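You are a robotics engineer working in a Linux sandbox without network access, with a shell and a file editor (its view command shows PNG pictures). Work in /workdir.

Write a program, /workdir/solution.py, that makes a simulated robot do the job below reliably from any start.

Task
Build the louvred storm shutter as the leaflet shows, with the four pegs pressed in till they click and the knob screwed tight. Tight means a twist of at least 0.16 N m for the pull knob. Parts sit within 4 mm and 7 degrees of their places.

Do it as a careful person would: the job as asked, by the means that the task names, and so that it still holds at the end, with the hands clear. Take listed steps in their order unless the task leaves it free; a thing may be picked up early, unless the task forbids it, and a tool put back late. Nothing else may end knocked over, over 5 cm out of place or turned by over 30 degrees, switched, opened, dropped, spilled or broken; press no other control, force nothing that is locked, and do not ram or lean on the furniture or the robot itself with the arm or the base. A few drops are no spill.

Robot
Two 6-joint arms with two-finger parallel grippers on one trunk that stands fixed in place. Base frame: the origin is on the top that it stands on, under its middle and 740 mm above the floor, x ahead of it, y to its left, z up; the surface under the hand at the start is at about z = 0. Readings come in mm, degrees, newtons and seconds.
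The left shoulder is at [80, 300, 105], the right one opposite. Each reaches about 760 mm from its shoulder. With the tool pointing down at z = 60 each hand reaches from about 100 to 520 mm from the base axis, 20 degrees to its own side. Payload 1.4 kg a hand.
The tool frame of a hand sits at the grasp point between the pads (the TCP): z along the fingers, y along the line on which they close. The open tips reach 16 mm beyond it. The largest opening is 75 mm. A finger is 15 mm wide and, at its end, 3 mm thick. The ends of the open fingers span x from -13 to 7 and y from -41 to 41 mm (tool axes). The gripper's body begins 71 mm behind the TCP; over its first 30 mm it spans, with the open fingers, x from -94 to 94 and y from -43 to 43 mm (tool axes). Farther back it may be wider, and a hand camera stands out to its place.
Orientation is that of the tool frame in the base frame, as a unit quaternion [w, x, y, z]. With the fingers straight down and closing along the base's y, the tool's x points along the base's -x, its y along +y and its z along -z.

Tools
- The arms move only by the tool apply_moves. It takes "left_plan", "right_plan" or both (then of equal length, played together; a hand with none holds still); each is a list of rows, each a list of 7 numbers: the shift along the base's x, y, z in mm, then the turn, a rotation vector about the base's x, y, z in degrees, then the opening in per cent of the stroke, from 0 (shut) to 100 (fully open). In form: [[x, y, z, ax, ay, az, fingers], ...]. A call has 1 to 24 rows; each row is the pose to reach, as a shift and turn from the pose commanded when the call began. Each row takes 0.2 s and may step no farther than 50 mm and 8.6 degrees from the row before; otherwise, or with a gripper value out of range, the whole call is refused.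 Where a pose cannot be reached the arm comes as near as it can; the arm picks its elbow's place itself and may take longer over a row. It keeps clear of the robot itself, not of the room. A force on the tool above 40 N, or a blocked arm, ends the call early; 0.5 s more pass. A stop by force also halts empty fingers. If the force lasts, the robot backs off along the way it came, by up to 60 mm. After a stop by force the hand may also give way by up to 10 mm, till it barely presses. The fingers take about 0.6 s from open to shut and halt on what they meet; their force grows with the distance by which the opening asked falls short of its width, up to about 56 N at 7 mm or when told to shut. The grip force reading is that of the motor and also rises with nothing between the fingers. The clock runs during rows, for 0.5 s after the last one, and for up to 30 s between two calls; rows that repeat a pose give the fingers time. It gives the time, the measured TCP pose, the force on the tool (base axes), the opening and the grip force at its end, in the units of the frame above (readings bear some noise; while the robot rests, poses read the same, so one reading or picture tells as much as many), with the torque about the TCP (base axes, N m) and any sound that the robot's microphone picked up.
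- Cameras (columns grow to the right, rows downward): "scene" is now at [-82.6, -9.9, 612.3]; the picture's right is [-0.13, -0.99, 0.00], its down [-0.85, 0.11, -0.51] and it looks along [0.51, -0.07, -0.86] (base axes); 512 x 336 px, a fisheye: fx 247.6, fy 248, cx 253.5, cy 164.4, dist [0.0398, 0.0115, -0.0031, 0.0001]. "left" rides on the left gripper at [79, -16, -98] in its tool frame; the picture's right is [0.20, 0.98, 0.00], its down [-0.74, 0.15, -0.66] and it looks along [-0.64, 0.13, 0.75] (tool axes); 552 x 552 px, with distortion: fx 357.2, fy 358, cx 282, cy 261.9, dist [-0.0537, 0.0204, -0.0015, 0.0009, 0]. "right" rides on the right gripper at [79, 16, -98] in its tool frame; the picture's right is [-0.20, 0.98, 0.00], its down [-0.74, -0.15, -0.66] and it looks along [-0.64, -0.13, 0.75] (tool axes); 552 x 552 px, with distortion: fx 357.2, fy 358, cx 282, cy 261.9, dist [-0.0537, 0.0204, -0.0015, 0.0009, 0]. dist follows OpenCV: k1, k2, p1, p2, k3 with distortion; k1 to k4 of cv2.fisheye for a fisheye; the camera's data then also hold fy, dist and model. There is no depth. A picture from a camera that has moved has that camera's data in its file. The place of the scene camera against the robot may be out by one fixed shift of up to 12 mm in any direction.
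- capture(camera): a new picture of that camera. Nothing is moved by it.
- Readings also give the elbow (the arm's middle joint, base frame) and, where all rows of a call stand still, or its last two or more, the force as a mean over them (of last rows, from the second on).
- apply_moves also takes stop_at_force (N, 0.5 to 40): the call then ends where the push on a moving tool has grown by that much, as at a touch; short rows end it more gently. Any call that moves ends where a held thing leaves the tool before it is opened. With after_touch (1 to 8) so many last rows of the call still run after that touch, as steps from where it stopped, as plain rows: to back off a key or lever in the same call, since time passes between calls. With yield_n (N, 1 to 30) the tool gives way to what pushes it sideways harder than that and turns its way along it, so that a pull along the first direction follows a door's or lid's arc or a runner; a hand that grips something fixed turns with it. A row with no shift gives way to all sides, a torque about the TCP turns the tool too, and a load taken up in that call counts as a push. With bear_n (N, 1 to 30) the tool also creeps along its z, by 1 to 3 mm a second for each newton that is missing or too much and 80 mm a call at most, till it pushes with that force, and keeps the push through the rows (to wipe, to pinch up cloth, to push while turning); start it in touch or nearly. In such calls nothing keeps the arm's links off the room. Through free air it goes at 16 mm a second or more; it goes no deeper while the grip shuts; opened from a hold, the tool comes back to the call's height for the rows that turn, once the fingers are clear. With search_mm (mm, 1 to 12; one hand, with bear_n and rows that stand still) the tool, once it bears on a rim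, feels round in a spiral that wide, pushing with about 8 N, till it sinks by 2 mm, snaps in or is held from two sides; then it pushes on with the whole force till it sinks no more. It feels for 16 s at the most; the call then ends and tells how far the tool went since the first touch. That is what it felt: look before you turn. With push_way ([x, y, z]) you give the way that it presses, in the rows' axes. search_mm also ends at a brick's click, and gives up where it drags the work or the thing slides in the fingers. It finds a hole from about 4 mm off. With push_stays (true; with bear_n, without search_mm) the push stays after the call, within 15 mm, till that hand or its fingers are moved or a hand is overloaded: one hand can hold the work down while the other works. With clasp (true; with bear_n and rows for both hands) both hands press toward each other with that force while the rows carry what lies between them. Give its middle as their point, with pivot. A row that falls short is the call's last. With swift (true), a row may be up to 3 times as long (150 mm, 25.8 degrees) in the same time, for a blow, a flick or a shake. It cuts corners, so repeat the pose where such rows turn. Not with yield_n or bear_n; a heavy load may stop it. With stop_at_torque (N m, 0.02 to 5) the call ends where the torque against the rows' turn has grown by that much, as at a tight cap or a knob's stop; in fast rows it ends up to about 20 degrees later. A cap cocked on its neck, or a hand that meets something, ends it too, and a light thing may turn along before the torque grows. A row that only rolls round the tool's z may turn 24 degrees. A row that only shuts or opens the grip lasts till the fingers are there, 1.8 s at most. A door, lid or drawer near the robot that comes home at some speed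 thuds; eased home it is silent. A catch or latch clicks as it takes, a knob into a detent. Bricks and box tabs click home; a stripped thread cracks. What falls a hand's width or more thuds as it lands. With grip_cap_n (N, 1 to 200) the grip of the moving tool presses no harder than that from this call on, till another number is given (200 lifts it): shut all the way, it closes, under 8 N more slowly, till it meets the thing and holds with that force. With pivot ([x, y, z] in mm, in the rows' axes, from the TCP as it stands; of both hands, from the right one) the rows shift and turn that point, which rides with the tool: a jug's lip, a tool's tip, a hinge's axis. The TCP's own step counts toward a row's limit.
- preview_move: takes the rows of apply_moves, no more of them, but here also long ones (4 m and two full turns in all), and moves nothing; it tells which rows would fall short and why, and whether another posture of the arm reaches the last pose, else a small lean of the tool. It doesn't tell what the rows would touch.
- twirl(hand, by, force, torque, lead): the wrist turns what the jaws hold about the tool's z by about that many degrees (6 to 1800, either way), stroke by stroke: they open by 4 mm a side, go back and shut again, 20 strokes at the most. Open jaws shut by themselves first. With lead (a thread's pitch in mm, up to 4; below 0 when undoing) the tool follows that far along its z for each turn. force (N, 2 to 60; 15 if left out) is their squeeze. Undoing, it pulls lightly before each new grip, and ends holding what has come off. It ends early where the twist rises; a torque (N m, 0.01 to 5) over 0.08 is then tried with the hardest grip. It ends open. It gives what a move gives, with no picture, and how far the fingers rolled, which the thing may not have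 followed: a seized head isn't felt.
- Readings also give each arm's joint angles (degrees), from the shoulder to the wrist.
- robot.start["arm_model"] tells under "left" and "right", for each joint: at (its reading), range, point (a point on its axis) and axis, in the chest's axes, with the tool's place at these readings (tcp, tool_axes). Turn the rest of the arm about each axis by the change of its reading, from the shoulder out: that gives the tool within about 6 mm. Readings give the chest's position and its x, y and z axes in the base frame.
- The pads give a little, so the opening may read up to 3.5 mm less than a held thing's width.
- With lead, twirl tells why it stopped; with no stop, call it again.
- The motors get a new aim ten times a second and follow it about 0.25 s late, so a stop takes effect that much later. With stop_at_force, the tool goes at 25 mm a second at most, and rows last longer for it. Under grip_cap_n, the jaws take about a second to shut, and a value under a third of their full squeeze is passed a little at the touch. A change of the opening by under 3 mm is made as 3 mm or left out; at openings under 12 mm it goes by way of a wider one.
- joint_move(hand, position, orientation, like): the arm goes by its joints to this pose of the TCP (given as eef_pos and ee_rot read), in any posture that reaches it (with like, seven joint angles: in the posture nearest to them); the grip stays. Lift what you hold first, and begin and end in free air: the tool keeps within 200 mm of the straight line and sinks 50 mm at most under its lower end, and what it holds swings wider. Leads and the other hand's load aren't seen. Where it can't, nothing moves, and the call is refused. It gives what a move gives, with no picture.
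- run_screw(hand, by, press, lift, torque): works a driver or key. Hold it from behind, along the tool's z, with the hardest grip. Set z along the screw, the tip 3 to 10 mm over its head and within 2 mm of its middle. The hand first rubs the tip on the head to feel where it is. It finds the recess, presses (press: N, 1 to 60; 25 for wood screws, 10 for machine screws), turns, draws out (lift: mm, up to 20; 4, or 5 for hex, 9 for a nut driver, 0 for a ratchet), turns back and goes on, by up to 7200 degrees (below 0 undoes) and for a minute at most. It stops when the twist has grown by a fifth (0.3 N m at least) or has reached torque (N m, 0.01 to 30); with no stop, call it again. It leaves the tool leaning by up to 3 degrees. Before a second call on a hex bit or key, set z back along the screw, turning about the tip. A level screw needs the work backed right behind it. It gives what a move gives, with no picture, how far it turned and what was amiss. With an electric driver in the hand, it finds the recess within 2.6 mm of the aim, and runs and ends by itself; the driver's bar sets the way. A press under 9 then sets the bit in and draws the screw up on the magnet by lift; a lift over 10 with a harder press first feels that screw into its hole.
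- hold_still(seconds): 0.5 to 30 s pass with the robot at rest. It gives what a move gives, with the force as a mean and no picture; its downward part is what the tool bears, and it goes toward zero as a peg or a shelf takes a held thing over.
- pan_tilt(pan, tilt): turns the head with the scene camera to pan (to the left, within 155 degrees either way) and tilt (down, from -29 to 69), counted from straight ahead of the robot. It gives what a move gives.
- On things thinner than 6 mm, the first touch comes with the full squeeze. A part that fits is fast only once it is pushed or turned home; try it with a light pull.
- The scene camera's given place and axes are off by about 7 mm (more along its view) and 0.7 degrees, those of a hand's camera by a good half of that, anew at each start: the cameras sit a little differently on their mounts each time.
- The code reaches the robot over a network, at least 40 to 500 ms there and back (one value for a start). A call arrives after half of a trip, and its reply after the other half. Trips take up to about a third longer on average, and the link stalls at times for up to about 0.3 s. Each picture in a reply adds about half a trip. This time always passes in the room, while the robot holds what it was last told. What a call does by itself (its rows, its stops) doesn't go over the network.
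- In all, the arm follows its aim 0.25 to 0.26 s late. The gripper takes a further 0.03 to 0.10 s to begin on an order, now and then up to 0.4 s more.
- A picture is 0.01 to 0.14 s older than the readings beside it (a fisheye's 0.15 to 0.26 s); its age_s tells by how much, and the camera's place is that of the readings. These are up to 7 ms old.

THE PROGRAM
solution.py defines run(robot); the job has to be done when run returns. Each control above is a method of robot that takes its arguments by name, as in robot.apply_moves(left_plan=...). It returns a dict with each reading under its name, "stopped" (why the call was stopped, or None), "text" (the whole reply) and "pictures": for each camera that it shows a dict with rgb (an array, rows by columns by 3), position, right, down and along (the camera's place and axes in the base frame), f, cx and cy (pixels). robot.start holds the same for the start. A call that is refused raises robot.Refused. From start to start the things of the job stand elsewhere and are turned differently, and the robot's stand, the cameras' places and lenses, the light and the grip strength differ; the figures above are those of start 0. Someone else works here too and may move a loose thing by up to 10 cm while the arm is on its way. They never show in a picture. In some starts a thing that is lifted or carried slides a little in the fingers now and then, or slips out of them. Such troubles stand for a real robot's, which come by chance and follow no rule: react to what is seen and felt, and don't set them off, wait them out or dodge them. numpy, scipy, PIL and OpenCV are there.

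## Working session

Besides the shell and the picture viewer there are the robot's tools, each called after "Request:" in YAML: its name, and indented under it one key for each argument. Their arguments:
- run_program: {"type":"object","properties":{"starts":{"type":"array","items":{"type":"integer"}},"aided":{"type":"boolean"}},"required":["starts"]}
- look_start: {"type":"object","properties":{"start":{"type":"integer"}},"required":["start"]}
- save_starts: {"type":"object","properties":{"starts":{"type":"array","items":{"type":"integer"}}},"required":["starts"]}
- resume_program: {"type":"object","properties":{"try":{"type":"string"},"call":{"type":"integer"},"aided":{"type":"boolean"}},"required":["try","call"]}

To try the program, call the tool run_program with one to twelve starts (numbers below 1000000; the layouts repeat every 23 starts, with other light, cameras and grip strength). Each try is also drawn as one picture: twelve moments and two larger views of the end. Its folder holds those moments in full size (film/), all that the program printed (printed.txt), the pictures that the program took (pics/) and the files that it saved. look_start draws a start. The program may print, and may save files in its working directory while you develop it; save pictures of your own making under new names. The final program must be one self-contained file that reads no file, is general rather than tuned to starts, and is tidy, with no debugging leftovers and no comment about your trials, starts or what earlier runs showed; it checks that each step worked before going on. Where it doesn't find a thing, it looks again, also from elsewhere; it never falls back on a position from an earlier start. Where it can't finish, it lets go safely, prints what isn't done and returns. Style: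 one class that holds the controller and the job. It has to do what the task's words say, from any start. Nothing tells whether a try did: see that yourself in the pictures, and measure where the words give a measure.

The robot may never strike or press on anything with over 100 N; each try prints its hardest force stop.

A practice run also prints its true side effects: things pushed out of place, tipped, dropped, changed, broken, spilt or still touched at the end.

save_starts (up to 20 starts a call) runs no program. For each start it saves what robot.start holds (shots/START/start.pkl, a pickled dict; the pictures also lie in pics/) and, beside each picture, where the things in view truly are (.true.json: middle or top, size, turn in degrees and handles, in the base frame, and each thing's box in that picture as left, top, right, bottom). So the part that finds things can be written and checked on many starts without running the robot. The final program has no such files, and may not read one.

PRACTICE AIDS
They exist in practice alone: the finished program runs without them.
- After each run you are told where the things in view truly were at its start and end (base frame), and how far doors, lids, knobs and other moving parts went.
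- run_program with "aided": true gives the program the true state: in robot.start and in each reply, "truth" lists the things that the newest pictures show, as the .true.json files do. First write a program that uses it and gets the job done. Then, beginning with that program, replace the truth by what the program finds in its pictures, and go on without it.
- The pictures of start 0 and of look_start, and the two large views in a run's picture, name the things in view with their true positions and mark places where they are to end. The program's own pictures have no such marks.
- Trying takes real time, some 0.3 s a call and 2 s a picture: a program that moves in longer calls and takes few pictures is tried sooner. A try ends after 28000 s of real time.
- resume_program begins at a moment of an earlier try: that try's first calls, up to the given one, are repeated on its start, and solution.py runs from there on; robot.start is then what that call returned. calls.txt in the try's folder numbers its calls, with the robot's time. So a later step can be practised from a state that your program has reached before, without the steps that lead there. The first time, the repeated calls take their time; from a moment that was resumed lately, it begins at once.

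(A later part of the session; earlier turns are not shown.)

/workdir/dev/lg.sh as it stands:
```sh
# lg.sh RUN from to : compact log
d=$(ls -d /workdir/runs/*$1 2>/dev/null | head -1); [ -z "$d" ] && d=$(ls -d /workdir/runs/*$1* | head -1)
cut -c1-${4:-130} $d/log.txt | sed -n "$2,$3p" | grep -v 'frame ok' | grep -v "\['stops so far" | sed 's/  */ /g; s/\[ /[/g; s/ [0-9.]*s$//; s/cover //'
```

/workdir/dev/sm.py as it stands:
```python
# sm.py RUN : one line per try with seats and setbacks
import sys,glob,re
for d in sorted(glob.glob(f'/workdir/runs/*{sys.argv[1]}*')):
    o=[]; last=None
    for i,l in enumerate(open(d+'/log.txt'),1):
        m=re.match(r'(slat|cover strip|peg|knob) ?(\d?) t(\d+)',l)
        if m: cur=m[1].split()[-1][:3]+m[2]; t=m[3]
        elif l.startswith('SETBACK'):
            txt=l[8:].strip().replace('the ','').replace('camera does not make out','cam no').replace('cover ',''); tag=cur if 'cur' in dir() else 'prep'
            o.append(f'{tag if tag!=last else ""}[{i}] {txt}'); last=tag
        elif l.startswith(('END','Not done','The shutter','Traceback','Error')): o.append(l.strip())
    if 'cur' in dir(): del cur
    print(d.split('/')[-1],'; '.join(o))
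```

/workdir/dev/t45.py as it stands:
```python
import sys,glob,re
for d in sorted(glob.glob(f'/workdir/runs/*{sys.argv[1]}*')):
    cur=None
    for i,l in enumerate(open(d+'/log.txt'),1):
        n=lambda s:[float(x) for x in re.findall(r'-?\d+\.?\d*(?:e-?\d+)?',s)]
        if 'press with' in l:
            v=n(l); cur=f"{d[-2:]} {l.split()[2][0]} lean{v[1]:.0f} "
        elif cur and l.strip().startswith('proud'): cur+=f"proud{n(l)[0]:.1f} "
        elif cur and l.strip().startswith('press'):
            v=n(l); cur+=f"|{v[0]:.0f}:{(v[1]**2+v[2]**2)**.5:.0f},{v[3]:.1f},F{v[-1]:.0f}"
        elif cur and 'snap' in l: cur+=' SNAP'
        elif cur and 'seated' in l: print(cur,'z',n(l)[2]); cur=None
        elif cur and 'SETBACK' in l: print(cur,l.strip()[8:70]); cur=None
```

Request:
run_program:
  starts: [60,61,62,63,64,65,66,67,68,71,73,74]

```text
start 60: the program ran to its end; ended at 768 s after 468 calls; force stops 0; side effects: shutter peg2 is still touched; picture: runs/037_start60/film.png
truly, at the start (base frame, mm): louvre slat middle [285.0, 158.0, 29.0], turned -96.0 degrees; louvre slat middle [282.0, 127.0, 29.0], turned -96.0 degrees; louvre slat middle [279.0, 96.0, 29.0], turned -96.0 degrees; louvre slat middle [276.0, 65.0, 29.0], turned -96.0 degrees; louvre slat middle [273.0, 34.0, 29.0], turned -96.0 degrees; louvre slat middle [270.0, 4.0, 29.0], turned -96.0 degrees; louvre slat middle [267.0, -27.0, 29.0], turned -96.0 degrees; cover strip middle [179.0, -477.0, 6.0], turned 178.0 degrees; cover strip middle [317.0, -570.0, 20.0], turned 3.0 degrees; shutter peg middle [71.0, -542.0, 8.0], turned 134.0 degrees; pull knob middle [474.0, -361.0, 14.0], turned -65.0 degrees; shutter frame middle [313.0, -260.0, 30.0], turned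 -90.0 degrees; leaflet middle [623.0, -169.0, 133.0], turned -93.0 degrees; slat holder middle [276.0, 65.0, 11.0], turned -96.0 degrees; bead rest middle [315.0, -543.0, 7.0], turned -87.0 degrees; paint tin middle [738.0, 290.0, 53.0], turned -80.0 degrees
truly, at the end (base frame, mm): louvre slat middle [312.0, -362.0, 23.0], turned -90.0 degrees; louvre slat middle [314.0, -328.0, 23.0], turned -90.0 degrees; louvre slat middle [313.0, -294.0, 23.0], turned -90.0 degrees; louvre slat middle [314.0, -260.0, 23.0], turned -90.0 degrees; louvre slat middle [313.0, -226.0, 23.0], turned -90.0 degrees; louvre slat middle [314.0, -192.0, 23.0], turned -90.0 degrees; louvre slat middle [314.0, -158.0, 23.0], turned -90.0 degrees; cover strip middle [226.0, -261.0, 48.0], turned -90.0 degrees; cover strip middle [401.0, -260.0, 48.0], turned 89.0 degrees; shutter peg middle [319.0, -781.0, 8.0], turned -137.0 degrees; shutter peg middle [402.0, -124.0, 48.0], turned 120.0 degrees; shutter peg middle [71.0, -542.0, 8.0], turned 134.0 degrees; pull knob middle [474.0, -361.0, 14.0], turned -65.0 degrees; shutter frame middle [313.0, -260.0, 30.0], turned -90.0 degrees; leaflet middle [623.0, -169.0, 133.0], turned -93.0 degrees; slat holder middle [276.0, 66.0, 11.0], turned -96.0 degrees
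                             ~^^^^^
           ~~~~~~~~~~~~^^
Refused: row 1 steps farther than a row can; nothing moved

END t 767.5

start 61: the program ran to its end; ended at 1554 s after 945 calls; force stops 0; side effects: shutter peg3 is still touched; picture: runs/037_start61/film.png
truly, at the start (base frame, mm): louvre slat middle [284.0, 224.0, 29.0], turned -110.0 degrees; louvre slat middle [274.0, 195.0, 29.0], turned -110.0 degrees; louvre slat middle [263.0, 166.0, 29.0], turned -110.0 degrees; louvre slat middle [252.0, 137.0, 29.0], turned -110.0 degrees; louvre slat middle [241.0, 108.0, 29.0], turned -110.0 degrees; louvre slat middle [231.0, 79.0, 29.0], turned -110.0 degrees; louvre slat middle [220.0, 50.0, 29.0], turned -110.0 degrees; cover strip middle [143.0, -438.0, 17.0], turned 4.0 degrees; cover strip middle [288.0, -512.0, 20.0], turned 0.0 degrees; shutter peg middle [93.0, -503.0, 8.0], turned -123.0 degrees; shutter peg middle [523.0, -481.0, 8.0], turned 16.0 degrees; shutter peg middle [191.0, -700.0, 8.0], turned 175.0 degrees; shutter peg middle [439.0, -434.0, 8.0], turned 29.0 degrees; leaflet middle [538.0, -179.0, 133.0], turned -91.0 degrees; shutter frame middle [263.0, -210.0, 30.0], turned -90.0 degrees; slat holder middle [252.0, 137.0, 11.0], turned -110.0 degrees
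truly, at the end (base frame, mm): louvre slat middle [263.0, -312.0, 23.0], turned -90.0 degrees; louvre slat middle [263.0, -278.0, 23.0], turned -90.0 degrees; louvre slat middle [261.0, -244.0, 23.0], turned -90.0 degrees; louvre slat middle [262.0, -210.0, 23.0], turned -90.0 degrees; louvre slat middle [262.0, -176.0, 23.0], turned 90.0 degrees; louvre slat middle [261.0, -142.0, 23.0], turned 90.0 degrees; louvre slat middle [263.0, -108.0, 23.0], turned -90.0 degrees; cover strip middle [176.0, -210.0, 48.0], turned -90.0 degrees; cover strip middle [351.0, -209.0, 48.0], turned 90.0 degrees; shutter peg middle [93.0, -503.0, 8.0], turned -123.0 degrees; shutter peg middle [191.0, -700.0, 8.0], turned 175.0 degrees; shutter peg middle [351.0, -74.0, 48.0], turned 133.0 degrees; pull knob middle [454.0, -574.0, 14.0], turned -50.0 degrees; shutter frame middle [262.0, -210.0, 30.0], turned -90.0 degrees; leaflet middle [538.0, -179.0, 133.0], turned -91.0 degrees; slat holder middle [252.0, 137.0, 11.0], turned -110.0 degrees
                            ~^^^^^
           ~~~~~~~~~~~~^^
Refused: row 1 steps farther than a row can; nothing moved

END t 1553.8

start 62: the program ran to its end; ended at 1015 s after 618 calls; force stops 0; side effects: shutter bead0 is still touched; shutter peg1 is still touched; picture: runs/037_start62/film.png
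truly, at the start (base frame, mm): louvre slat middle [369.0, 521.0, 29.0], turned -114.0 degrees; louvre slat middle [356.0, 492.0, 29.0], turned -114.0 degrees; louvre slat middle [344.0, 464.0, 29.0], turned -114.0 degrees; louvre slat middle [331.0, 436.0, 29.0], turned -114.0 degrees; louvre slat middle [318.0, 407.0, 29.0], turned -114.0 degrees; louvre slat middle [306.0, 379.0, 29.0], turned -114.0 degrees; louvre slat middle [293.0, 351.0, 29.0], turned -114.0 degrees; cover strip middle [286.0, -169.0, 20.0], turned -3.0 degrees; cover strip middle [283.0, -223.0, 20.0], turned -3.0 degrees; shutter peg middle [261.0, -411.0, 8.0], turned 129.0 degrees; shutter peg middle [495.0, -276.0, 8.0], turned -51.0 degrees; shutter peg middle [432.0, -320.0, 8.0], turned -15.0 degrees; shutter peg middle [468.0, -95.0, 8.0], turned 154.0 degrees; pull knob middle [487.0, -390.0, 14.0], turned 19.0 degrees; peg block middle [293.0, -295.0, 11.0], turned -90.0 degrees; bead rest middle [285.0, -196.0, 7.0], turned -93.0 degrees
truly, at the end (base frame, mm): louvre slat middle [312.0, -11.0, 23.0], turned -90.0 degrees; louvre slat middle [311.0, 23.0, 23.0], turned -90.0 degrees; louvre slat middle [313.0, 57.0, 23.0], turned -90.0 degrees; louvre slat middle [313.0, 91.0, 23.0], turned -90.0 degrees; louvre slat middle [313.0, 125.0, 23.0], turned -90.0 degrees; louvre slat middle [313.0, 159.0, 23.0], turned -90.0 degrees; louvre slat middle [312.0, 193.0, 23.0], turned -90.0 degrees; cover strip middle [398.0, 90.0, 48.0], turned 89.0 degrees; cover strip middle [226.0, 90.0, 48.0], turned 90.0 degrees; shutter peg middle [261.0, -411.0, 8.0], turned 129.0 degrees; shutter peg middle [401.0, 226.0, 48.0], turned -133.0 degrees; shutter peg middle [416.0, -386.0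, 8.0], turned -177.0 degrees; shutter peg middle [468.0, -95.0, 8.0], turned 154.0 degrees; pull knob middle [487.0, -390.0, 14.0], turned 19.0 degrees; shutter frame middle [312.0, 90.0, 30.0], turned -90.0 degrees; peg block middle [293.0, -295.0, 11.0], turned -90.0 degrees
                            ~^^^^^
           ~~~~~~~~~~~~^^
Refused: row 1 steps farther than a row can; nothing moved

END t 1015.0

start 63: the program ran to its end; ended at 1802 s after 1369 calls; force stops 0; side effects: none; picture: runs/037_start63/film.png
truly, at the start (base frame, mm): louvre slat middle [354.0, 288.0, 29.0], turned -54.0 degrees; louvre slat middle [372.0, 263.0, 29.0], turned -54.0 degrees; louvre slat middle [390.0, 238.0, 29.0], turned -54.0 degrees; louvre slat middle [408.0, 212.0, 29.0], turned -54.0 degrees; louvre slat middle [426.0, 187.0, 29.0], turned -54.0 degrees; louvre slat middle [444.0, 162.0, 29.0], turned -54.0 degrees; louvre slat middle [462.0, 137.0, 29.0], turned -54.0 degrees; cover strip middle [294.0, -398.0, 20.0], turned -5.0 degrees; cover strip middle [259.0, -468.0, 20.0], turned 177.0 degrees; shutter peg middle [112.0, -525.0, 8.0], turned 63.0 degrees; shutter peg middle [444.0, -478.0, 8.0], turned -174.0 degrees; shutter peg middle [476.0, -556.0, 8.0], turned -41.0 degrees; shutter peg middle [467.0, -242.0, 8.0], turned -28.0 degrees; pull knob middle [312.0, -655.0, 14.0], turned 90.0 degrees; slat holder middle [408.0, 212.0, 11.0], turned -54.0 degrees; shutter frame middle [313.0, -160.0, 30.0], turned -90.0 degrees
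truly, at the end (base frame, mm): louvre slat middle [313.0, -261.0, 23.0], turned -90.0 degrees; louvre slat middle [312.0, -227.0, 23.0], turned -90.0 degrees; louvre slat middle [313.0, -193.0, 23.0], turned -90.0 degrees; louvre slat middle [312.0, -159.0, 23.0], turned -90.0 degrees; louvre slat middle [313.0, -125.0, 23.0], turned -90.0 degrees; louvre slat middle [314.0, -91.0, 23.0], turned -90.0 degrees; louvre slat middle [314.0, -57.0, 23.0], turned -90.0 degrees; cover strip middle [224.0, -159.0, 48.0], turned 90.0 degrees; cover strip middle [402.0, -160.0, 48.0], turned -90.0 degrees; pull knob middle [314.0, -1.0, 64.0], turned -163.0 degrees
lat 5 t307 call180
slat 6 t388 call235
slat 7 t472 call291
cover strip 1 t571 call353
cover strip 2 t657 call399
peg 1 t712 call434
peg 2 t854 call556
peg 3 t980 call694
peg 4 t1113 call900
SETBACK the peg is not where it was
peg 4 t1132 call941
knob t1408 call1218
The shutter is built.
END t 1801.9

start 64: the program ran to its end; ended at 1021 s after 594 calls; force stops 0; side effects: shutter peg3 is still touched; picture: runs/037_start64/film.png
truly, at the start (base frame, mm): louvre slat middle [215.0, 189.0, 29.0], turned -90.0 degrees; louvre slat middle [215.0, 158.0, 29.0], turned -90.0 degrees; louvre slat middle [215.0, 127.0, 29.0], turned -90.0 degrees; louvre slat middle [215.0, 96.0, 29.0], turned -90.0 degrees; louvre slat middle [215.0, 65.0, 29.0], turned -90.0 degrees; louvre slat middle [215.0, 34.0, 29.0], turned -90.0 degrees; louvre slat middle [215.0, 3.0, 29.0], turned -90.0 degrees; cover strip middle [320.0, -477.0, 14.0], turned 179.0 degrees; cover strip middle [590.0, -597.0, 6.0], turned 84.0 degrees; shutter peg middle [184.0, -574.0, 8.0], turned 123.0 degrees; shutter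 peg middle [227.0, -736.0, 8.0], turned 34.0 degrees; shutter peg middle [484.0, -425.0, 8.0], turned 58.0 degrees; pull knob middle [51.0, -536.0, 14.0], turned 81.0 degrees; shutter frame middle [313.0, -260.0, 30.0], turned -90.0 degrees; bead rest middle [360.0, -536.0, 7.0], turned -85.0 degrees; slat holder middle [215.0, 96.0, 11.0], turned -90.0 degrees
truly, at the end (base frame, mm): louvre slat middle [313.0, -362.0, 23.0], turned -90.0 degrees; louvre slat middle [312.0, -328.0, 23.0], turned -90.0 degrees; louvre slat middle [312.0, -294.0, 23.0], turned -90.0 degrees; louvre slat middle [314.0, -260.0, 23.0], turned -90.0 degrees; louvre slat middle [313.0, -226.0, 23.0], turned -90.0 degrees; louvre slat middle [313.0, -192.0, 23.0], turned -90.0 degrees; louvre slat middle [314.0, -158.0, 23.0], turned -90.0 degrees; cover strip middle [402.0, -259.0, 48.0], turned -90.0 degrees; cover strip middle [226.0, -260.0, 48.0], turned -90.0 degrees; shutter peg middle [184.0, -574.0, 8.0], turned 123.0 degrees; shutter peg middle [331.0, -720.0, 8.0], turned -140.0 degrees; shutter peg middle [227.0, -736.0, 8.0], turned 34.0 degrees; shutter peg middle [403.0, -123.0, 49.0], turned 154.0 degrees; pull knob middle [51.0, -536.0, 14.0], turned 81.0 degrees; shutter frame middle [313.0, -260.0, 30.0], turned -90.0 degrees; slat holder middle [215.0, 96.0, 11.0], turned -90.0 degrees
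                            ~^^^^^
           ~~~~~~~~~~~~^^
Refused: row 1 steps farther than a row can; nothing moved

END t 1020.1

start 65: the program ran to its end; ended at 1045 s after 628 calls; force stops 0; side effects: shutter bead0 is still touched; shutter peg0 is still touched; picture: runs/037_start65/film.png
truly, at the start (base frame, mm): louvre slat middle [159.0, 156.0, 29.0], turned -78.0 degrees; louvre slat middle [166.0, 125.0, 29.0], turned -78.0 degrees; louvre slat middle [172.0, 95.0, 29.0], turned -78.0 degrees; louvre slat middle [178.0, 65.0, 29.0], turned -78.0 degrees; louvre slat middle [185.0, 34.0, 29.0], turned -78.0 degrees; louvre slat middle [191.0, 4.0, 29.0], turned -78.0 degrees; louvre slat middle [198.0, -26.0, 29.0], turned -78.0 degrees; cover strip middle [297.0, -502.0, 20.0], turned 173.0 degrees; cover strip middle [338.0, -562.0, 20.0], turned 0.0 degrees; shutter peg middle [81.0, -633.0, 8.0], turned -47.0 degrees; shutter peg middle [150.0, -575.0, 8.0], turned -136.0 degrees; shutter peg middle [484.0, -629.0, 8.0], turned -73.0 degrees; shutter peg middle [468.0, -424.0, 8.0], turned -47.0 degrees; pull knob middle [538.0, -596.0, 14.0], turned -79.0 degrees; peg block middle [293.0, -645.0, 11.0], turned -90.0 degrees; bead rest middle [338.0, -535.0, 7.0], turned -90.0 degrees
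truly, at the end (base frame, mm): louvre slat middle [313.0, -362.0, 23.0], turned -90.0 degrees; louvre slat middle [312.0, -328.0, 23.0], turned -90.0 degrees; louvre slat middle [314.0, -294.0, 23.0], turned 90.0 degrees; louvre slat middle [312.0, -260.0, 23.0], turned -90.0 degrees; louvre slat middle [314.0, -226.0, 23.0], turned -90.0 degrees; louvre slat middle [315.0, -192.0, 23.0], turned -90.0 degrees; louvre slat middle [312.0, -158.0, 23.0], turned -90.0 degrees; cover strip middle [399.0, -260.0, 48.0], turned -91.0 degrees; cover strip middle [228.0, -260.0, 48.0], turned 90.0 degrees; shutter peg middle [402.0, -124.0, 49.0], turned 137.0 degrees; shutter peg middle [150.0, -575.0, 8.0], turned -136.0 degrees; shutter frame middle [314.0, -260.0, 30.0], turned -90.0 degrees; slat holder middle [179.0, 64.0, 11.0], turned -78.0 degrees; leaflet middle [683.0, -370.0, 133.0], turned -91.0 degrees; bead rest middle [338.0, -535.0, 7.0], turned -90.0 degrees
                            ~^^^^^
           ~~~~~~~~~~~~^^
Refused: row 1 steps farther than a row can; nothing moved

END t 1044.6

start 66: the program ran to its end; ended at 1099 s after 672 calls; force stops 0; side effects: shutter peg1 is still touched; picture: runs/037_start66/film.png
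truly, at the start (base frame, mm): louvre slat middle [209.0, 464.0, 29.0], turned -67.0 degrees; louvre slat middle [221.0, 435.0, 29.0], turned -67.0 degrees; louvre slat middle [233.0, 407.0, 29.0], turned -67.0 degrees; louvre slat middle [245.0, 378.0, 29.0], turned -67.0 degrees; louvre slat middle [257.0, 349.0, 29.0], turned -67.0 degrees; louvre slat middle [269.0, 321.0, 29.0], turned -67.0 degrees; louvre slat middle [281.0, 292.0, 29.0], turned -67.0 degrees; cover strip middle [271.0, -211.0, 20.0], turned -3.0 degrees; cover strip middle [269.0, -265.0, 20.0], turned -3.0 degrees; shutter peg middle [610.0, -149.0, 8.0], turned -135.0 degrees; shutter peg middle [274.0, -417.0, 8.0], turned -62.0 degrees; shutter peg middle [145.0, -93.0, 8.0], turned -105.0 degrees; shutter peg middle [103.0, -433.0, 8.0], turned -162.0 degrees; peg block middle [293.0, -345.0, 11.0], turned -90.0 degrees; bead rest middle [270.0, -238.0, 7.0], turned -93.0 degrees; slat holder middle [245.0, 378.0, 11.0], turned -67.0 degrees
truly, at the end (base frame, mm): louvre slat middle [314.0, -62.0, 23.0], turned -90.0 degrees; louvre slat middle [313.0, -28.0, 23.0], turned -90.0 degrees; louvre slat middle [313.0, 6.0, 23.0], turned -90.0 degrees; louvre slat middle [314.0, 40.0, 23.0], turned -90.0 degrees; louvre slat middle [312.0, 74.0, 23.0], turned -90.0 degrees; louvre slat middle [312.0, 108.0, 23.0], turned -90.0 degrees; louvre slat middle [312.0, 142.0, 23.0], turned -90.0 degrees; cover strip middle [400.0, 40.0, 48.0], turned 89.0 degrees; cover strip middle [227.0, 39.0, 48.0], turned 90.0 degrees; shutter peg middle [610.0, -149.0, 8.0], turned -135.0 degrees; shutter peg middle [402.0, 176.0, 48.0], turned -150.0 degrees; shutter peg middle [145.0, -93.0,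 8.0], turned -105.0 degrees; pull knob middle [292.0, -458.0, 14.0], turned 91.0 degrees; shutter frame middle [313.0, 40.0, 30.0], turned -90.0 degrees; peg block middle [293.0, -345.0, 11.0], turned -90.0 degrees; bead rest middle [270.0, -238.0, 7.0], turned -93.0 degrees
                            ~^^^^^
           ~~~~~~~~~~~~^^
Refused: row 1 steps farther than a row can; nothing moved

END t 1099.4

start 67: the program ran to its end; ended at 1960 s after 1260 calls; force stops 0; side effects: none; picture: runs/037_start67/film.png
truly, at the start (base frame, mm): louvre slat middle [256.0, 147.0, 29.0], turned -129.0 degrees; louvre slat middle [237.0, 123.0, 29.0], turned -129.0 degrees; louvre slat middle [217.0, 99.0, 29.0], turned -129.0 degrees; louvre slat middle [198.0, 75.0, 29.0], turned -129.0 degrees; louvre slat middle [178.0, 51.0, 29.0], turned -129.0 degrees; louvre slat middle [159.0, 27.0, 29.0], turned -129.0 degrees; louvre slat middle [139.0, 3.0, 29.0], turned -129.0 degrees; cover strip middle [433.0, -571.0, 20.0], turned -179.0 degrees; cover strip middle [236.0, -772.0, 6.0], turned -151.0 degrees; shutter peg middle [119.0, -571.0, 8.0], turned -125.0 degrees; shutter peg middle [446.0, -665.0, 8.0], turned -137.0 degrees; pull knob middle [538.0, -427.0, 14.0], turned -160.0 degrees; peg block middle [293.0, -645.0, 11.0], turned -90.0 degrees; bead rest middle [338.0, -535.0, 7.0], turned -89.0 degrees; slat holder middle [198.0, 75.0, 11.0], turned -129.0 degrees; paint tin middle [738.0, 290.0, 53.0], turned -80.0 degrees
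truly, at the end (base frame, mm): louvre slat middle [314.0, -362.0, 23.0], turned -90.0 degrees; louvre slat middle [314.0, -328.0, 23.0], turned -90.0 degrees; louvre slat middle [313.0, -294.0, 23.0], turned 90.0 degrees; louvre slat middle [314.0, -260.0, 23.0], turned 90.0 degrees; louvre slat middle [314.0, -226.0, 23.0], turned 90.0 degrees; louvre slat middle [315.0, -192.0, 23.0], turned 90.0 degrees; louvre slat middle [314.0, -158.0, 23.0], turned 90.0 degrees; cover strip middle [402.0, -260.0, 48.0], turned -90.0 degrees; cover strip middle [225.0, -260.0, 48.0], turned 90.0 degrees; shutter peg middle [403.0, -396.0, 48.0], turned -135.0 degrees; shutter peg middle [225.0, -396.0, 48.0], turned 124.0 degrees; pull knob middle [314.0, -101.0, 64.0], turned 142.0 degrees
t371 call185
slat 6 t453 call226
slat 7 t553 call285
cover strip 1 t670 call351
cover strip 2 t748 call386
SETBACK the right arm cannot reach
cover strip 2 t776 call404
peg 1 t839 call431
peg 2 t974 call506
peg 3 t1069 call565
peg 4 t1250 call750
knob t1467 call975
The shutter is built.
END t 1959.6

start 68: the program ran to its end; ended at 1233 s after 774 calls; force stops 0; side effects: shutter peg0 is still touched; picture: runs/037_start68/film.png
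truly, at the start (base frame, mm): louvre slat middle [347.0, 382.0, 29.0], turned -65.0 degrees; louvre slat middle [360.0, 354.0, 29.0], turned -65.0 degrees; louvre slat middle [373.0, 325.0, 29.0], turned -65.0 degrees; louvre slat middle [386.0, 297.0, 29.0], turned -65.0 degrees; louvre slat middle [399.0, 269.0, 29.0], turned -65.0 degrees; louvre slat middle [412.0, 241.0, 29.0], turned -65.0 degrees; louvre slat middle [425.0, 213.0, 29.0], turned -65.0 degrees; cover strip middle [298.0, -281.0, 18.0], turned 173.0 degrees; cover strip middle [338.0, -362.0, 20.0], turned 0.0 degrees; shutter peg middle [424.0, -569.0, 8.0], turned -175.0 degrees; shutter peg middle [555.0, -390.0, 8.0], turned -141.0 degrees; pull knob middle [614.0, -411.0, 14.0], turned -43.0 degrees; slat holder middle [386.0, 297.0, 11.0], turned -65.0 degrees; peg block middle [293.0, -445.0, 11.0], turned -90.0 degrees; bead rest middle [338.0, -335.0, 7.0], turned -90.0 degrees; shutter frame middle [313.0, -60.0, 30.0], turned -90.0 degrees
truly, at the end (base frame, mm): louvre slat middle [314.0, -162.0, 23.0], turned -90.0 degrees; louvre slat middle [315.0, -128.0, 23.0], turned -90.0 degrees; louvre slat middle [314.0, -94.0, 23.0], turned -90.0 degrees; louvre slat middle [314.0, -60.0, 23.0], turned -90.0 degrees; louvre slat middle [314.0, -26.0, 23.0], turned -90.0 degrees; louvre slat middle [312.0, 8.0, 23.0], turned -90.0 degrees; louvre slat middle [312.0, 42.0, 23.0], turned -90.0 degrees; cover strip middle [224.0, -60.0, 48.0], turned -90.0 degrees; cover strip middle [402.0, -61.0, 48.0], turned 90.0 degrees; shutter peg middle [403.0, 75.0, 48.0], turned 14.0 degrees; shutter peg middle [602.0, -311.0, 8.0], turned -14.0 degrees; shutter peg middle [503.0, -228.0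, 8.0], turned -63.0 degrees; shutter peg middle [555.0, -390.0, 8.0], turned -141.0 degrees; pull knob middle [614.0, -411.0, 14.0], turned -43.0 degrees; shutter frame middle [314.0, -60.0, 30.0], turned -90.0 degrees; bead rest middle [338.0, -336.0, 7.0], turned -90.0 degrees
                            ~^^^^^
           ~~~~~~~~~~~~^^
Refused: row 1 steps farther than a row can; nothing moved

END t 1232.8

start 71: the program ran to its end; ended at 2005 s after 1312 calls; force stops 0; side effects: none; picture: runs/037_start71/film.png
truly, at the start (base frame, mm): louvre slat middle [342.0, 171.0, 29.0], turned -89.0 degrees; louvre slat middle [343.0, 140.0, 29.0], turned -89.0 degrees; louvre slat middle [344.0, 109.0, 29.0], turned -89.0 degrees; louvre slat middle [344.0, 78.0, 29.0], turned -89.0 degrees; louvre slat middle [345.0, 47.0, 29.0], turned -89.0 degrees; louvre slat middle [346.0, 16.0, 29.0], turned -89.0 degrees; louvre slat middle [347.0, -15.0, 29.0], turned -89.0 degrees; cover strip middle [225.0, -487.0, 19.0], turned 4.0 degrees; cover strip middle [372.0, -541.0, 20.0], turned 3.0 degrees; shutter peg middle [494.0, -449.0, 8.0], turned 87.0 degrees; shutter peg middle [75.0, -593.0, 8.0], turned -169.0 degrees; pull knob middle [494.0, -327.0, 14.0], turned 3.0 degrees; shutter frame middle [313.0, -260.0, 30.0], turned -90.0 degrees; slat holder middle [344.0, 78.0, 11.0], turned -89.0 degrees; bead rest middle [338.0, -535.0, 7.0], turned -90.0 degrees; leaflet middle [705.0, -276.0, 133.0], turned -101.0 degrees
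truly, at the end (base frame, mm): louvre slat middle [315.0, -362.0, 23.0], turned -90.0 degrees; louvre slat middle [314.0, -328.0, 23.0], turned -90.0 degrees; louvre slat middle [313.0, -294.0, 23.0], turned -90.0 degrees; louvre slat middle [313.0, -260.0, 23.0], turned -90.0 degrees; louvre slat middle [313.0, -226.0, 23.0], turned -90.0 degrees; louvre slat middle [313.0, -192.0, 23.0], turned -90.0 degrees; louvre slat middle [313.0, -158.0, 23.0], turned -90.0 degrees; cover strip middle [225.0, -260.0, 48.0], turned 90.0 degrees; cover strip middle [403.0, -260.0, 48.0], turned 90.0 degrees; shutter peg middle [225.0, -396.0, 49.0], turned 106.0 degrees; pull knob middle [313.0, -101.0, 64.0], turned -173.0 degrees
ht hand): the held thing left the tool; the commanded pose is now the measured one
cover strip 2 t908 call517
peg 1 t976 call573
peg 2 t1101 call642
peg 3 t1236 call783
peg 4 t1354 call947
SETBACK the peg is not where it was
peg 4 t1433 call1011
knob t1596 call1153
The shutter is built.
END t 2004.7

start 73: the program ran to its end; ended at 1911 s after 1299 calls; force stops 0; side effects: none; picture: runs/037_start73/film.png
truly, at the start (base frame, mm): louvre slat middle [269.0, 191.0, 29.0], turned -74.0 degrees; louvre slat middle [278.0, 161.0, 29.0], turned -74.0 degrees; louvre slat middle [287.0, 132.0, 29.0], turned -74.0 degrees; louvre slat middle [296.0, 102.0, 29.0], turned -74.0 degrees; louvre slat middle [304.0, 72.0, 29.0], turned -74.0 degrees; louvre slat middle [313.0, 43.0, 29.0], turned -74.0 degrees; louvre slat middle [322.0, 13.0, 29.0], turned -74.0 degrees; cover strip middle [188.0, -491.0, 16.0], turned -5.0 degrees; cover strip middle [338.0, -562.0, 20.0], turned 0.0 degrees; shutter peg middle [412.0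, -743.0, 8.0], turned -43.0 degrees; shutter peg middle [558.0, -669.0, 8.0], turned 18.0 degrees; shutter peg middle [154.0, -558.0, 8.0], turned 150.0 degrees; pull knob middle [555.0, -426.0, 14.0], turned -77.0 degrees; peg block middle [293.0, -645.0, 11.0], turned -90.0 degrees; bead rest middle [338.0, -535.0, 7.0], turned -90.0 degrees; slat holder middle [296.0, 102.0, 11.0], turned -74.0 degrees
truly, at the end (base frame, mm): louvre slat middle [314.0, -362.0, 23.0], turned -90.0 degrees; louvre slat middle [313.0, -328.0, 23.0], turned -90.0 degrees; louvre slat middle [315.0, -294.0, 23.0], turned -90.0 degrees; louvre slat middle [315.0, -260.0, 23.0], turned -90.0 degrees; louvre slat middle [315.0, -226.0, 23.0], turned -90.0 degrees; louvre slat middle [315.0, -192.0, 23.0], turned -90.0 degrees; louvre slat middle [315.0, -158.0, 23.0], turned -90.0 degrees; cover strip middle [226.0, -260.0, 48.0], turned 90.0 degrees; cover strip middle [403.0, -260.0, 48.0], turned 90.0 degrees; shutter peg middle [225.0, -396.0, 48.0], turned 135.0 degrees; pull knob middle [314.0, -101.0, 64.0], turned -133.0 degrees
86
peg 1 t832 call451
peg 2 t942 call509
peg 3 t1028 call558
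peg 4 t1187 call742
SETBACK the right camera does not make out the peg in the hand
peg 4 t1299 call844
SETBACK the right camera does not make out the peg in the hand
peg 4 t1328 call868
knob t1406 call955
The shutter is built.
END t 1911.3

start 74: the program ran to its end; ended at 1454 s after 1040 calls; force stops 0; side effects: shutter bead0 is still touched; shutter peg1 is still touched; picture: runs/037_start74/film.png
truly, at the start (base frame, mm): louvre slat middle [273.0, 200.0, 29.0], turned -113.0 degrees; louvre slat middle [261.0, 171.0, 29.0], turned -113.0 degrees; louvre slat middle [249.0, 143.0, 29.0], turned -113.0 degrees; louvre slat middle [237.0, 114.0, 29.0], turned -113.0 degrees; louvre slat middle [225.0, 86.0, 29.0], turned -113.0 degrees; louvre slat middle [212.0, 57.0, 29.0], turned -113.0 degrees; louvre slat middle [200.0, 29.0, 29.0], turned -113.0 degrees; cover strip middle [339.0, -494.0, 20.0], turned -173.0 degrees; cover strip middle [376.0, -564.0, 20.0], turned 11.0 degrees; shutter peg middle [42.0, -477.0, 8.0], turned -128.0 degrees; shutter peg middle [54.0, -586.0, 8.0], turned -74.0 degrees; shutter frame middle [313.0, -260.0, 30.0], turned -90.0 degrees; leaflet middle [654.0, -377.0, 133.0], turned -84.0 degrees; slat holder middle [237.0, 114.0, 11.0], turned -113.0 degrees; bead rest middle [371.0, -537.0, 7.0], turned -79.0 degrees; paint tin middle [738.0, 290.0, 53.0], turned -80.0 degrees
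truly, at the end (base frame, mm): louvre slat middle [315.0, -363.0, 23.0], turned -90.0 degrees; louvre slat middle [314.0, -329.0, 23.0], turned -90.0 degrees; louvre slat middle [313.0, -295.0, 23.0], turned -90.0 degrees; louvre slat middle [314.0, -261.0, 23.0], turned -90.0 degrees; louvre slat middle [314.0, -227.0, 23.0], turned -90.0 degrees; louvre slat middle [314.0, -193.0, 23.0], turned 90.0 degrees; louvre slat middle [313.0, -159.0, 23.0], turned 90.0 degrees; cover strip middle [403.0, -260.0, 48.0], turned -90.0 degrees; cover strip middle [228.0, -261.0, 48.0], turned 90.0 degrees; shutter peg middle [383.0, -742.0, 8.0], turned 171.0 degrees; shutter peg middle [402.0, -396.0, 50.0], turned -122.0 degrees; shutter peg middle [251.0, -757.0, 8.0], turned -162.0 degrees; bead rest middle [371.0, -537.0, 7.0], turned -79.0 degrees; shutter frame middle [314.0, -261.0, 30.0], turned -90.0 degrees; leaflet middle [654.0, -377.0, 133.0], turned -84.0 degrees; peg block middle [293.0, -645.0, 11.0], turned -90.0 degrees
                            ~^^^^^
           ~~~~~~~~~~~~^^
Refused: row 1 steps farther than a row can; nothing moved

END t 1454.3
```

```bash
cd /workdir/dev; sed -i "s/        elif cur and 'SETBACK' in l/        elif cur and ('SETBACK' in l or 'Refused' in l[:8])/" t45.py; python t45.py 037 | cut -c1-150; python sm.py 037 | cut -c1-400
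```

```text
60 r lean10 proud10.3 |4:1,6.8,F6|7:1,3.3,F8|10:1,0.9,F13 SNAP|13:1,-3.4,F15 SNAP  row 1 steps farther than a row can; nothing moved
61 r lean10 proud10.9 |4:1,7.1,F5|7:1,3.5,F10|10:1,1.5,F14 SNAP|13:0,-2.8,F16 SNAP  row 1 steps farther than a row can; nothing moved
62 l lean10 proud8.3 |4:1,5.4,F5|7:1,1.1,F7|10:2,-1.3,F13|13:1,-2.3,F15 SNAP|16:2,-6.0,F18 SNAP  row 1 steps farther than a row can; nothing moved
63 r lean10 proud9.4 |4:1,5.5,F4|7:1,0.9,F10 SNAP|10:1,-4.4,F12 z -0.25
63 r lean10 proud8.7 |4:0,7.0,F5|7:0,3.4,F9|10:1,0.6,F14 SNAP|13:1,-3.5,F15 z -0.63
63 r lean10 proud8.7 |4:2,5.8,F6|7:1,2.2,F8|10:1,-0.5,F14 SNAP|13:2,-5.0,F14 z -0.4
63 r lean10 proud9.9 |4:0,8.3,F5|7:0,4.7,F7|10:0,3.0,F12 SNAP|13:0,-1.6,F12 z -0.72
64 r lean10 proud10.3 |4:1,7.3,F4|7:0,4.1,F10|10:1,2.5,F14|13:1,1.4,F20|16:1,-0.1,F21 SNAP|19:1,-4.1,F22 SNAP  row 1 steps farther than a row can; not
65 r lean10 proud9.9 |4:1,5.0,F5|7:1,0.2,F9|10:1,-2.1,F15 SNAP|13:1,-5.4,F15 SNAP  row 1 steps farther than a row can; nothing moved
66 l lean10 proud8.6 |4:1,7.1,F6|7:2,3.5,F10|10:1,1.3,F14 SNAP|13:3,-3.5,F15 SNAP  row 1 steps farther than a row can; nothing moved
67 r lean10 proud10.6 |4:1,7.3,F7|7:1,3.1,F8|10:2,1.1,F15 SNAP|13:2,-2.9,F16 z 0.21
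67 r lean10 proud10.6 |4:1,8.9,F7|7:0,4.9,F10 SNAP|10:0,-0.6,F12 z -0.23
67 r lean10 proud8.4 |4:1,7.1,F8|7:2,4.1,F8|10:1,2.4,F13 SNAP|13:1,-2.3,F14 z -0.42
67 r lean10 proud8.3 |4:1,6.5,F6|7:0,3.7,F8|10:1,2.5,F12|13:2,-0.4,F12 SNAP|16:1,-2.8,F19 z -0.76
68 l lean10 proud10.4 |4:2,4.9,F5|7:2,0.7,F10|10:2,-1.3,F14 SNAP|13:2,-5.4,F15 SNAP  row 1 steps farther than a row can; nothing moved
71 r lean10 proud9.9 |4:1,6.4,F5|7:1,2.7,F9|10:1,0.9,F14 SNAP|13:1,-3.2,F16 z 0.19
71 r lean10 proud9.9 |4:1,7.2,F6|7:0,3.9,F8|10:1,1.5,F13 SNAP|13:0,-2.9,F14 z -0.55
71 r lean10 proud7.4 |4:0,5.5,F6|7:0,2.5,F8|10:1,0.4,F12 SNAP|13:1,-3.3,F14 z -0.31
71 r lean10 proud8.3 |4:1,6.5,F6|7:1,3.0,F8|10:1,1.4,F13 SNAP|13:1,-2.5,F15 z -0.42
73 r lean10 proud10.2 |4:1,5.9,F6|7:1,2.1,F11 SNAP|10:1,-2.8,F11 z -0.43
73 r lean10 proud10.6 |4:1,6.9,F7|7:1,3.2,F8|10:1,1.5,F14 SNAP|13:2,-2.2,F16 z 1.3
73 r lean10 proud8.6 |4:2,7.0,F6|7:2,3.2,F9|10:2,2.0,F13 SNAP|13:2,-2.7,F15 z -0.68
73 r lean10 proud9.3 |4:0,8.6,F7|7:1,5.6,F8|10:1,3.6,F13 SNAP|13:1,-1.1,F16 z 0.05
74 r lean10 proud9.1 |4:1,5.5,F6|7:2,1.7,F10|10:2,0.4,F14 SNAP|13:2,-4.7,F15 z -0.24
74 r lean10 proud5.8 |4:1,4.1,F7|7:1,1.5,F11|10:1,0.6,F15|13:1,0.2,F17|16:1,-0.8,F21|19:1,-2.5,F24|22:2,-5.2,F26|25:1,-9.1,F28|28:2,-10.2,F34  row 1 s
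037_start60 END t 767.5
037_start61 str2[288] left arm finds no free way; [326] strip is not where it was; [363] strip is not where it was; [406] strip is not where it was; [435] left arm finds no free way; [476] strip is not where it was; END t 1553.8
037_start62 sla4[115] left arm cannot reach; peg1[287] peg is not where it was; END t 1015.0
037_start63 peg4[441] peg is not where it was; The shutter is built.; END t 1801.9
037_start64 str2[261] strip is not where it was; END t 1020.1
037_start65 sla4[109] right arm was stopped: stopped in row 8 (right hand): held thing left tool; commanded pose is now measured one; END t 1044.6
037_start66 END t 1099.4
037_start67 str2[234] right arm cannot reach; The shutter is built.; END t 1959.6
037_start68 peg1[308] peg is not where it was; END t 1232.8
037_start71 str1[265] strip does not go down between rails; [311] strip does not go down between rails; [361] strip does not go down between rails; str2[400] right arm was stopped: stopped in row 7 (right hand): held thing left tool; commanded pose is now measured one; peg4[612] peg is not where it was; The shutter is built.; END t 2004.7
037_start73 str1[207] strip is not where it was; peg4[485] right cam no peg in hand; [510] right cam no peg in hand; The shutter is built.; END t 1911.3
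037_start74 peg1[281] peg is not where it was; peg2[445] peg is not in its seat; [518] peg is not in its seat; END t 1454.3
```

```bash
cd /workdir/dev; sh lg.sh 037_start74 408 600 150 | grep -v "balks\|peg\* ok" | cut -c1-110
```

```text
 miss 2.2 [-0.66 -0.61 -1.88 0.34 0.38 -0.04]
 miss 1.0 [-0.64 -0.35 0.28 -0.32 0.34 0.02]
 lowered [0.8 1.92 6.71 0.76 -0.58 -0.02]
 lowered [1.93 1.76 12.58 1.53 -1.46 -0.18]
 in hole 8.0 [2.78 1.44 21.71 1.66 -1.83 -0.21]
 lowered [2.55 1.4 12.56 1.78 -2.22 -0.23]
 in hole 8.0 [2.08 -1.02 21.79 1.62 -2.45 -0.25]
 lowered [2.1 2.02 12.63 1.31 -2.38 -0.04]
 in hole 8.0 [3.44 3.83 20.72 1.36 -2.13 -0.16]
 lowered [2.08 2.29 12.17 1.91 -2. -0.12]
 in hole 8.0 [3.4 1.36 20.52 1.83 -1.6 -0.21]
 lowered [3.62 2.14 13.24 1.55 -2.72 0.03]
 in hole 8.0 [2. 3.7 20.72 1.87 -2.77 -0.07]
 lowered [-2.49 0.11 1.95 0.85 0.22 -0.46]
 in hole 8.0 [-6.04 -2.43 9.67 0.64 0.68 -0.39]
 #145 r peg NO n5 0.11/0.1 x5 d [0.1 -0.6 -0.4 0.1 0. 0. ]
 #146 r peg NO n4 0.12/0.2 x7 d [0.3 -0.5 -0.1 0.1 0. 0.2]
 #147 r peg ok n50 1.00/1.0 x1 d [-5.2 -0.9 -1.2 -0.6 0.5 -0.2]
 seated [-5.23 -0.87 8.76 -0.58 0.48 -0. ]
SETBACK the peg is not in its seat
peg 2 t1217 call828
 plan @[386. -391.]>R1>@[391. -390.] t1217
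 #148 r peg ok n48 0.79/0.8 x7 d [0. -2.8 4.5 0.2 0.1 -0.8]
 #149 r peg ok n48 0.79/0.8 x3 d [0.1 -0.5 0.6 -0.1 -0. -0.7]
 plan @[385. -394.]>Rh>@[391. -390.] t1238
 #151 r peg* NO n46 0.71/0.8 x4 d [0.4 -0.5 -0.2 -0.3 -0.3 0. ]
 #151 r peg* NO n52 0.74/0.9 x14 d [-1.2 1.1 0.2 -0.4 -1.2 0.9]
 miss 19.1 [-0.86 0.11 -18.9 0.32 1.03 0.02]
 #152 r peg* NO n46 0.69/0.8 x4 d [0.2 -0.3 -0. -0.3 -0.3 0. ]
 miss 5.4 [-1.07 -1.29 -2.58 -5.26 -3.78 -1.56]
 #153 r strip ok n55 0.66/0.5 x12 d [-1.3 -0.1 -1.4 0. 0.3 -0.1]
 offset [-1.34 -0.79 -0. ]
 #154 r frame NO n10 0.14/0.1 x2 d [0. -0. 0. -0. -0. 0.]
 miss 12.0 [-1.56 0.55 -11.75 0.37 0.62 0.06]
 #155 r frame NO n27 0.48/0.3 x5 d [0.2 -0. 0.2 -0. -0.1 -0. ]
 miss 0.9 [-0.41 -0.52 0.43 -0.04 0.18 -0.02]
 lowered [7.07 0.88 10.59 -0.2 -2.29 0.4 ]
 lowered [1.01 0.59 -1.13 0.07 -0.08 0.16]
 miss 4.0 [0.66 -2.39 3.15 0.07 0.08 -0.15]
 miss 0.4 [-0.06 0.25 0.18 0.19 -0.11 0.1 ]
 lowered [2.87 -0.92 9.91 -0.37 -1.1 0.06]
 lowered [0.03 -0.55 -1.95 -0.13 -0.02 -0.01]
 miss 6.5 [-3.42 4.08 3.55 0.19 0.03 0.05]
 miss 0.6 [0.46 0.03 0.41 0.02 0.04 0.19]
 lowered [3.05 0.59 10.07 -0.78 -0.87 0.1 ]
 lowered [0.43 2.4 -0.95 -0.19 0.18 0.31]
 miss 4.4 [2.22 -2.4 2.76 0.39 0.02 -0.29]
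 miss 0.8 [-0.28 -0.64 0.37 -0.03 -0. -0.1 ]
 lowered [0.62 -0.59 2.44 0.33 -0.36 -0.19]
 lowered [0.46 -0.08 0.82 -0.22 0.07 0.14]
 #162 r peg* NO n31 0.65/0.8 x4 d [0.2 -0.3 0.7 -0. -0. 0. ]
 #162 r peg* NO n33 0.70/0.7 x14 d [0.2 -0.3 1.4 -3.7 -2.8 -0.8]
 in hole 17.0 [0.87 -0.25 18.74 -0.24 -0.03 0.15]
 lowered [0.59 -0.84 1.18 -0.17 -0.04 -0.19]
 #163 r peg* NO n33 0.69/0.8 x4 d [0.2 -0.3 1.1 -0.3 -0.3 -0. ]
 #163 r frame NO n32 0.51/0.3 x5 d [-1.3 0.2 -1.3 0.1 0.3 0. ]
 in hole 17.0 [3.15 -3.77 18.51 -0.84 -0.34 -0.59]
 lowered [-0.81 -1.89 0.04 -0.69 0.77 -0.26]
 #164 r peg* NO n30 0.70/0.8 x4 d [0.2 -0.2 0.8 -0.2 -0.3 0. ]
 in hole 17.0 [-2.15 -0.15 17.8 -3.82 -2.14 -0.47]
 #165 r peg ok n56 0.95/1.0 x1 d [-2.7 -1.2 3.3 -2.1 1. 0.3]
 seated [-2.63 -1.13 13.26 -2.05 1.02 0. ]
 #166 r peg NO n18 0.36/0.5 x7 d [-2.2 2. -0.3 -0.9 1.4 -0.1]
 #167 r peg ok n23 0.77/0.9 x8 d [-5. 4.4 -1.2 -0.5 -0.5 0.6]
 seated [-7.65 3.28 12.03 -2.55 0.53 0. ]
SETBACK the peg is not in its seat
peg 2 t1349 call935
 plan @[383. -387.]>R1>@[391. -390.] t1349
 #168 r peg ok n60 0.95/0.9 x1 d [2. -0.9 1.8 -0.9 1.6 -7.8]
 #169 r peg ok n52 0.96/1.0 x1 d [0.5 -0.4 0.5 0.1 -0.3 -1.4]
 plan @[383. -389.]>Rh>@[391. -390.] t1370
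 miss 18.4 [0.02 -4.11 -17.77 -0.7 0.07 -0.64]
 miss 2.1 [1.24 -1.2 -0.87 -0.23 -0.08 -0.08]
 #173 r strip NO n25 0.28/0.4 x11 d [-0.1 7.7 -0. 0. -0. -0. ]
 offset [-1.34 -0.79 -0. ]
 miss 13.4 [-0.06 -2. -13.23 -0.27 -0.04 -0.12]
 miss 1.1 [0.03 0.23 -1. 0.12 0.51 -0.13]
 lowered [6.4 -1.38 11.31 -0.32 -2.17 -0.4 ]
 lowered [1.19 0.05 -0.91 0.08 0.05 -0.09]
 miss 3.4 [0.62 -1.72 2.86 0.07 0.15 0.05]
 #177 r peg* NO n48 0.72/0.8 x4 d [0.1 -0.2 0. -0.1 -0.1 0. ]
 miss 1.3 [-0.33 0.24 -1.17 -0.18 0.18 0.07]
 lowered [2.61 -1.02 10.73 -1.12 -0.59 0.11]
 lowered [-0.58 1.56 -2.49 -0.14 0.53 0.1 ]
 miss 5.5 [-2.73 1.53 4.48 0.25 -0.47 -0.16]
 #179 r frame NO n49 0.51/0.3 x4 d [0.3 0.1 0.2 0. -0.1 0. ]
 miss 1.1 [0.6 0.72 0.28 -0.32 -0.44 0.07]
 lowered [0.27 -1.07 -0.2 -0.16 -0.05 -0.3 ]
 lowered [-0.5 0.03 1.94 0.21 -0.01 -0.02]
 #180 r peg* NO n24 0.67/0.7 x4 d [0. -0.1 0.1 -0.2 -0.1 0. ]
 #180 r peg* NO n24 0.69/0.7 x14 d [0.2 -0.3 0.2 -1.3 -0.8 -0.5]
 in hole 8.0 [-0.39 0.59 9.71 0.11 -0.12 0.06]
 #181 r peg ok n54 0.96/0.9 x1 d [0.6 -0.9 -0.7 0.4 -0.9 0.3]
 seated [0.53 -0.81 9.36 0.37 -0.87 0. ]
 press with right 2.6668867513824432 9.999999999999975 [0. -5.84 -4.24 0.12 -0.01 -0.03]
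 #182 r peg ok n44 0.86/1.0 x1 d [-0.7 0.6 -3.5 -0.2 0.4 0. ]
 proud 5.8108724327524754 [-0.13 -0.31 5.81 -0.53 -0.41 135.35]
 width 14.2
 press 4 [0.57 0.48 4.1 -0.03 -0.15 -0.1 ] [1.1, 0.9, 7.3]
 press 7 [0.43 0.59 1.47 0.05 0.11 -0.09] [-0.1, 0.2, 10.8]
 press 10 [0.39 0.65 0.62 0.05 0.1 -0.09] [-1.0, 0.4, 15.1]
 press 13 [0.34 0.67 0.18 0.05 0.1 -0.09] [1.1, 0.2, 17.3]
 press 16 [0.53 0. -0.83 0.05 0.09 -0.18] [2.2, -0.8, 21.3]
 press 19 [-0.7 1.05 -2.54 0.13 0.36 -0.08] [-0.1, -0.5, 23.8]
 press 22 [-1.51 0.66 -5.18 0.24 0.74 -0.18] [-0.4, 1.1, 25.9]
 press 25 [-1.12 0.65 -9.14 0.28 0.82 -0.28] [2.0, -0.3, 28.4]
 press 28 [-1.06 1.3 -10.16 0.3 0.91 -0.17] [2.4, -0.8, 33.5]
ows}, **options))
 ~~~~~~~~~~~~~~~~~~~~~~^^^^^^^^^^^^^^^^^^^^^^^^^^^^^^^^^^^^^^^^^
 File "solution.py", line 2098, in call
 def call(**k): s.calls += 1; return f(**k)
 ~^^^^^
 ~~~~~~~~~~~~^^
Refused: row 1 steps farther than a row can; nothing moved

END t 1454.3
```

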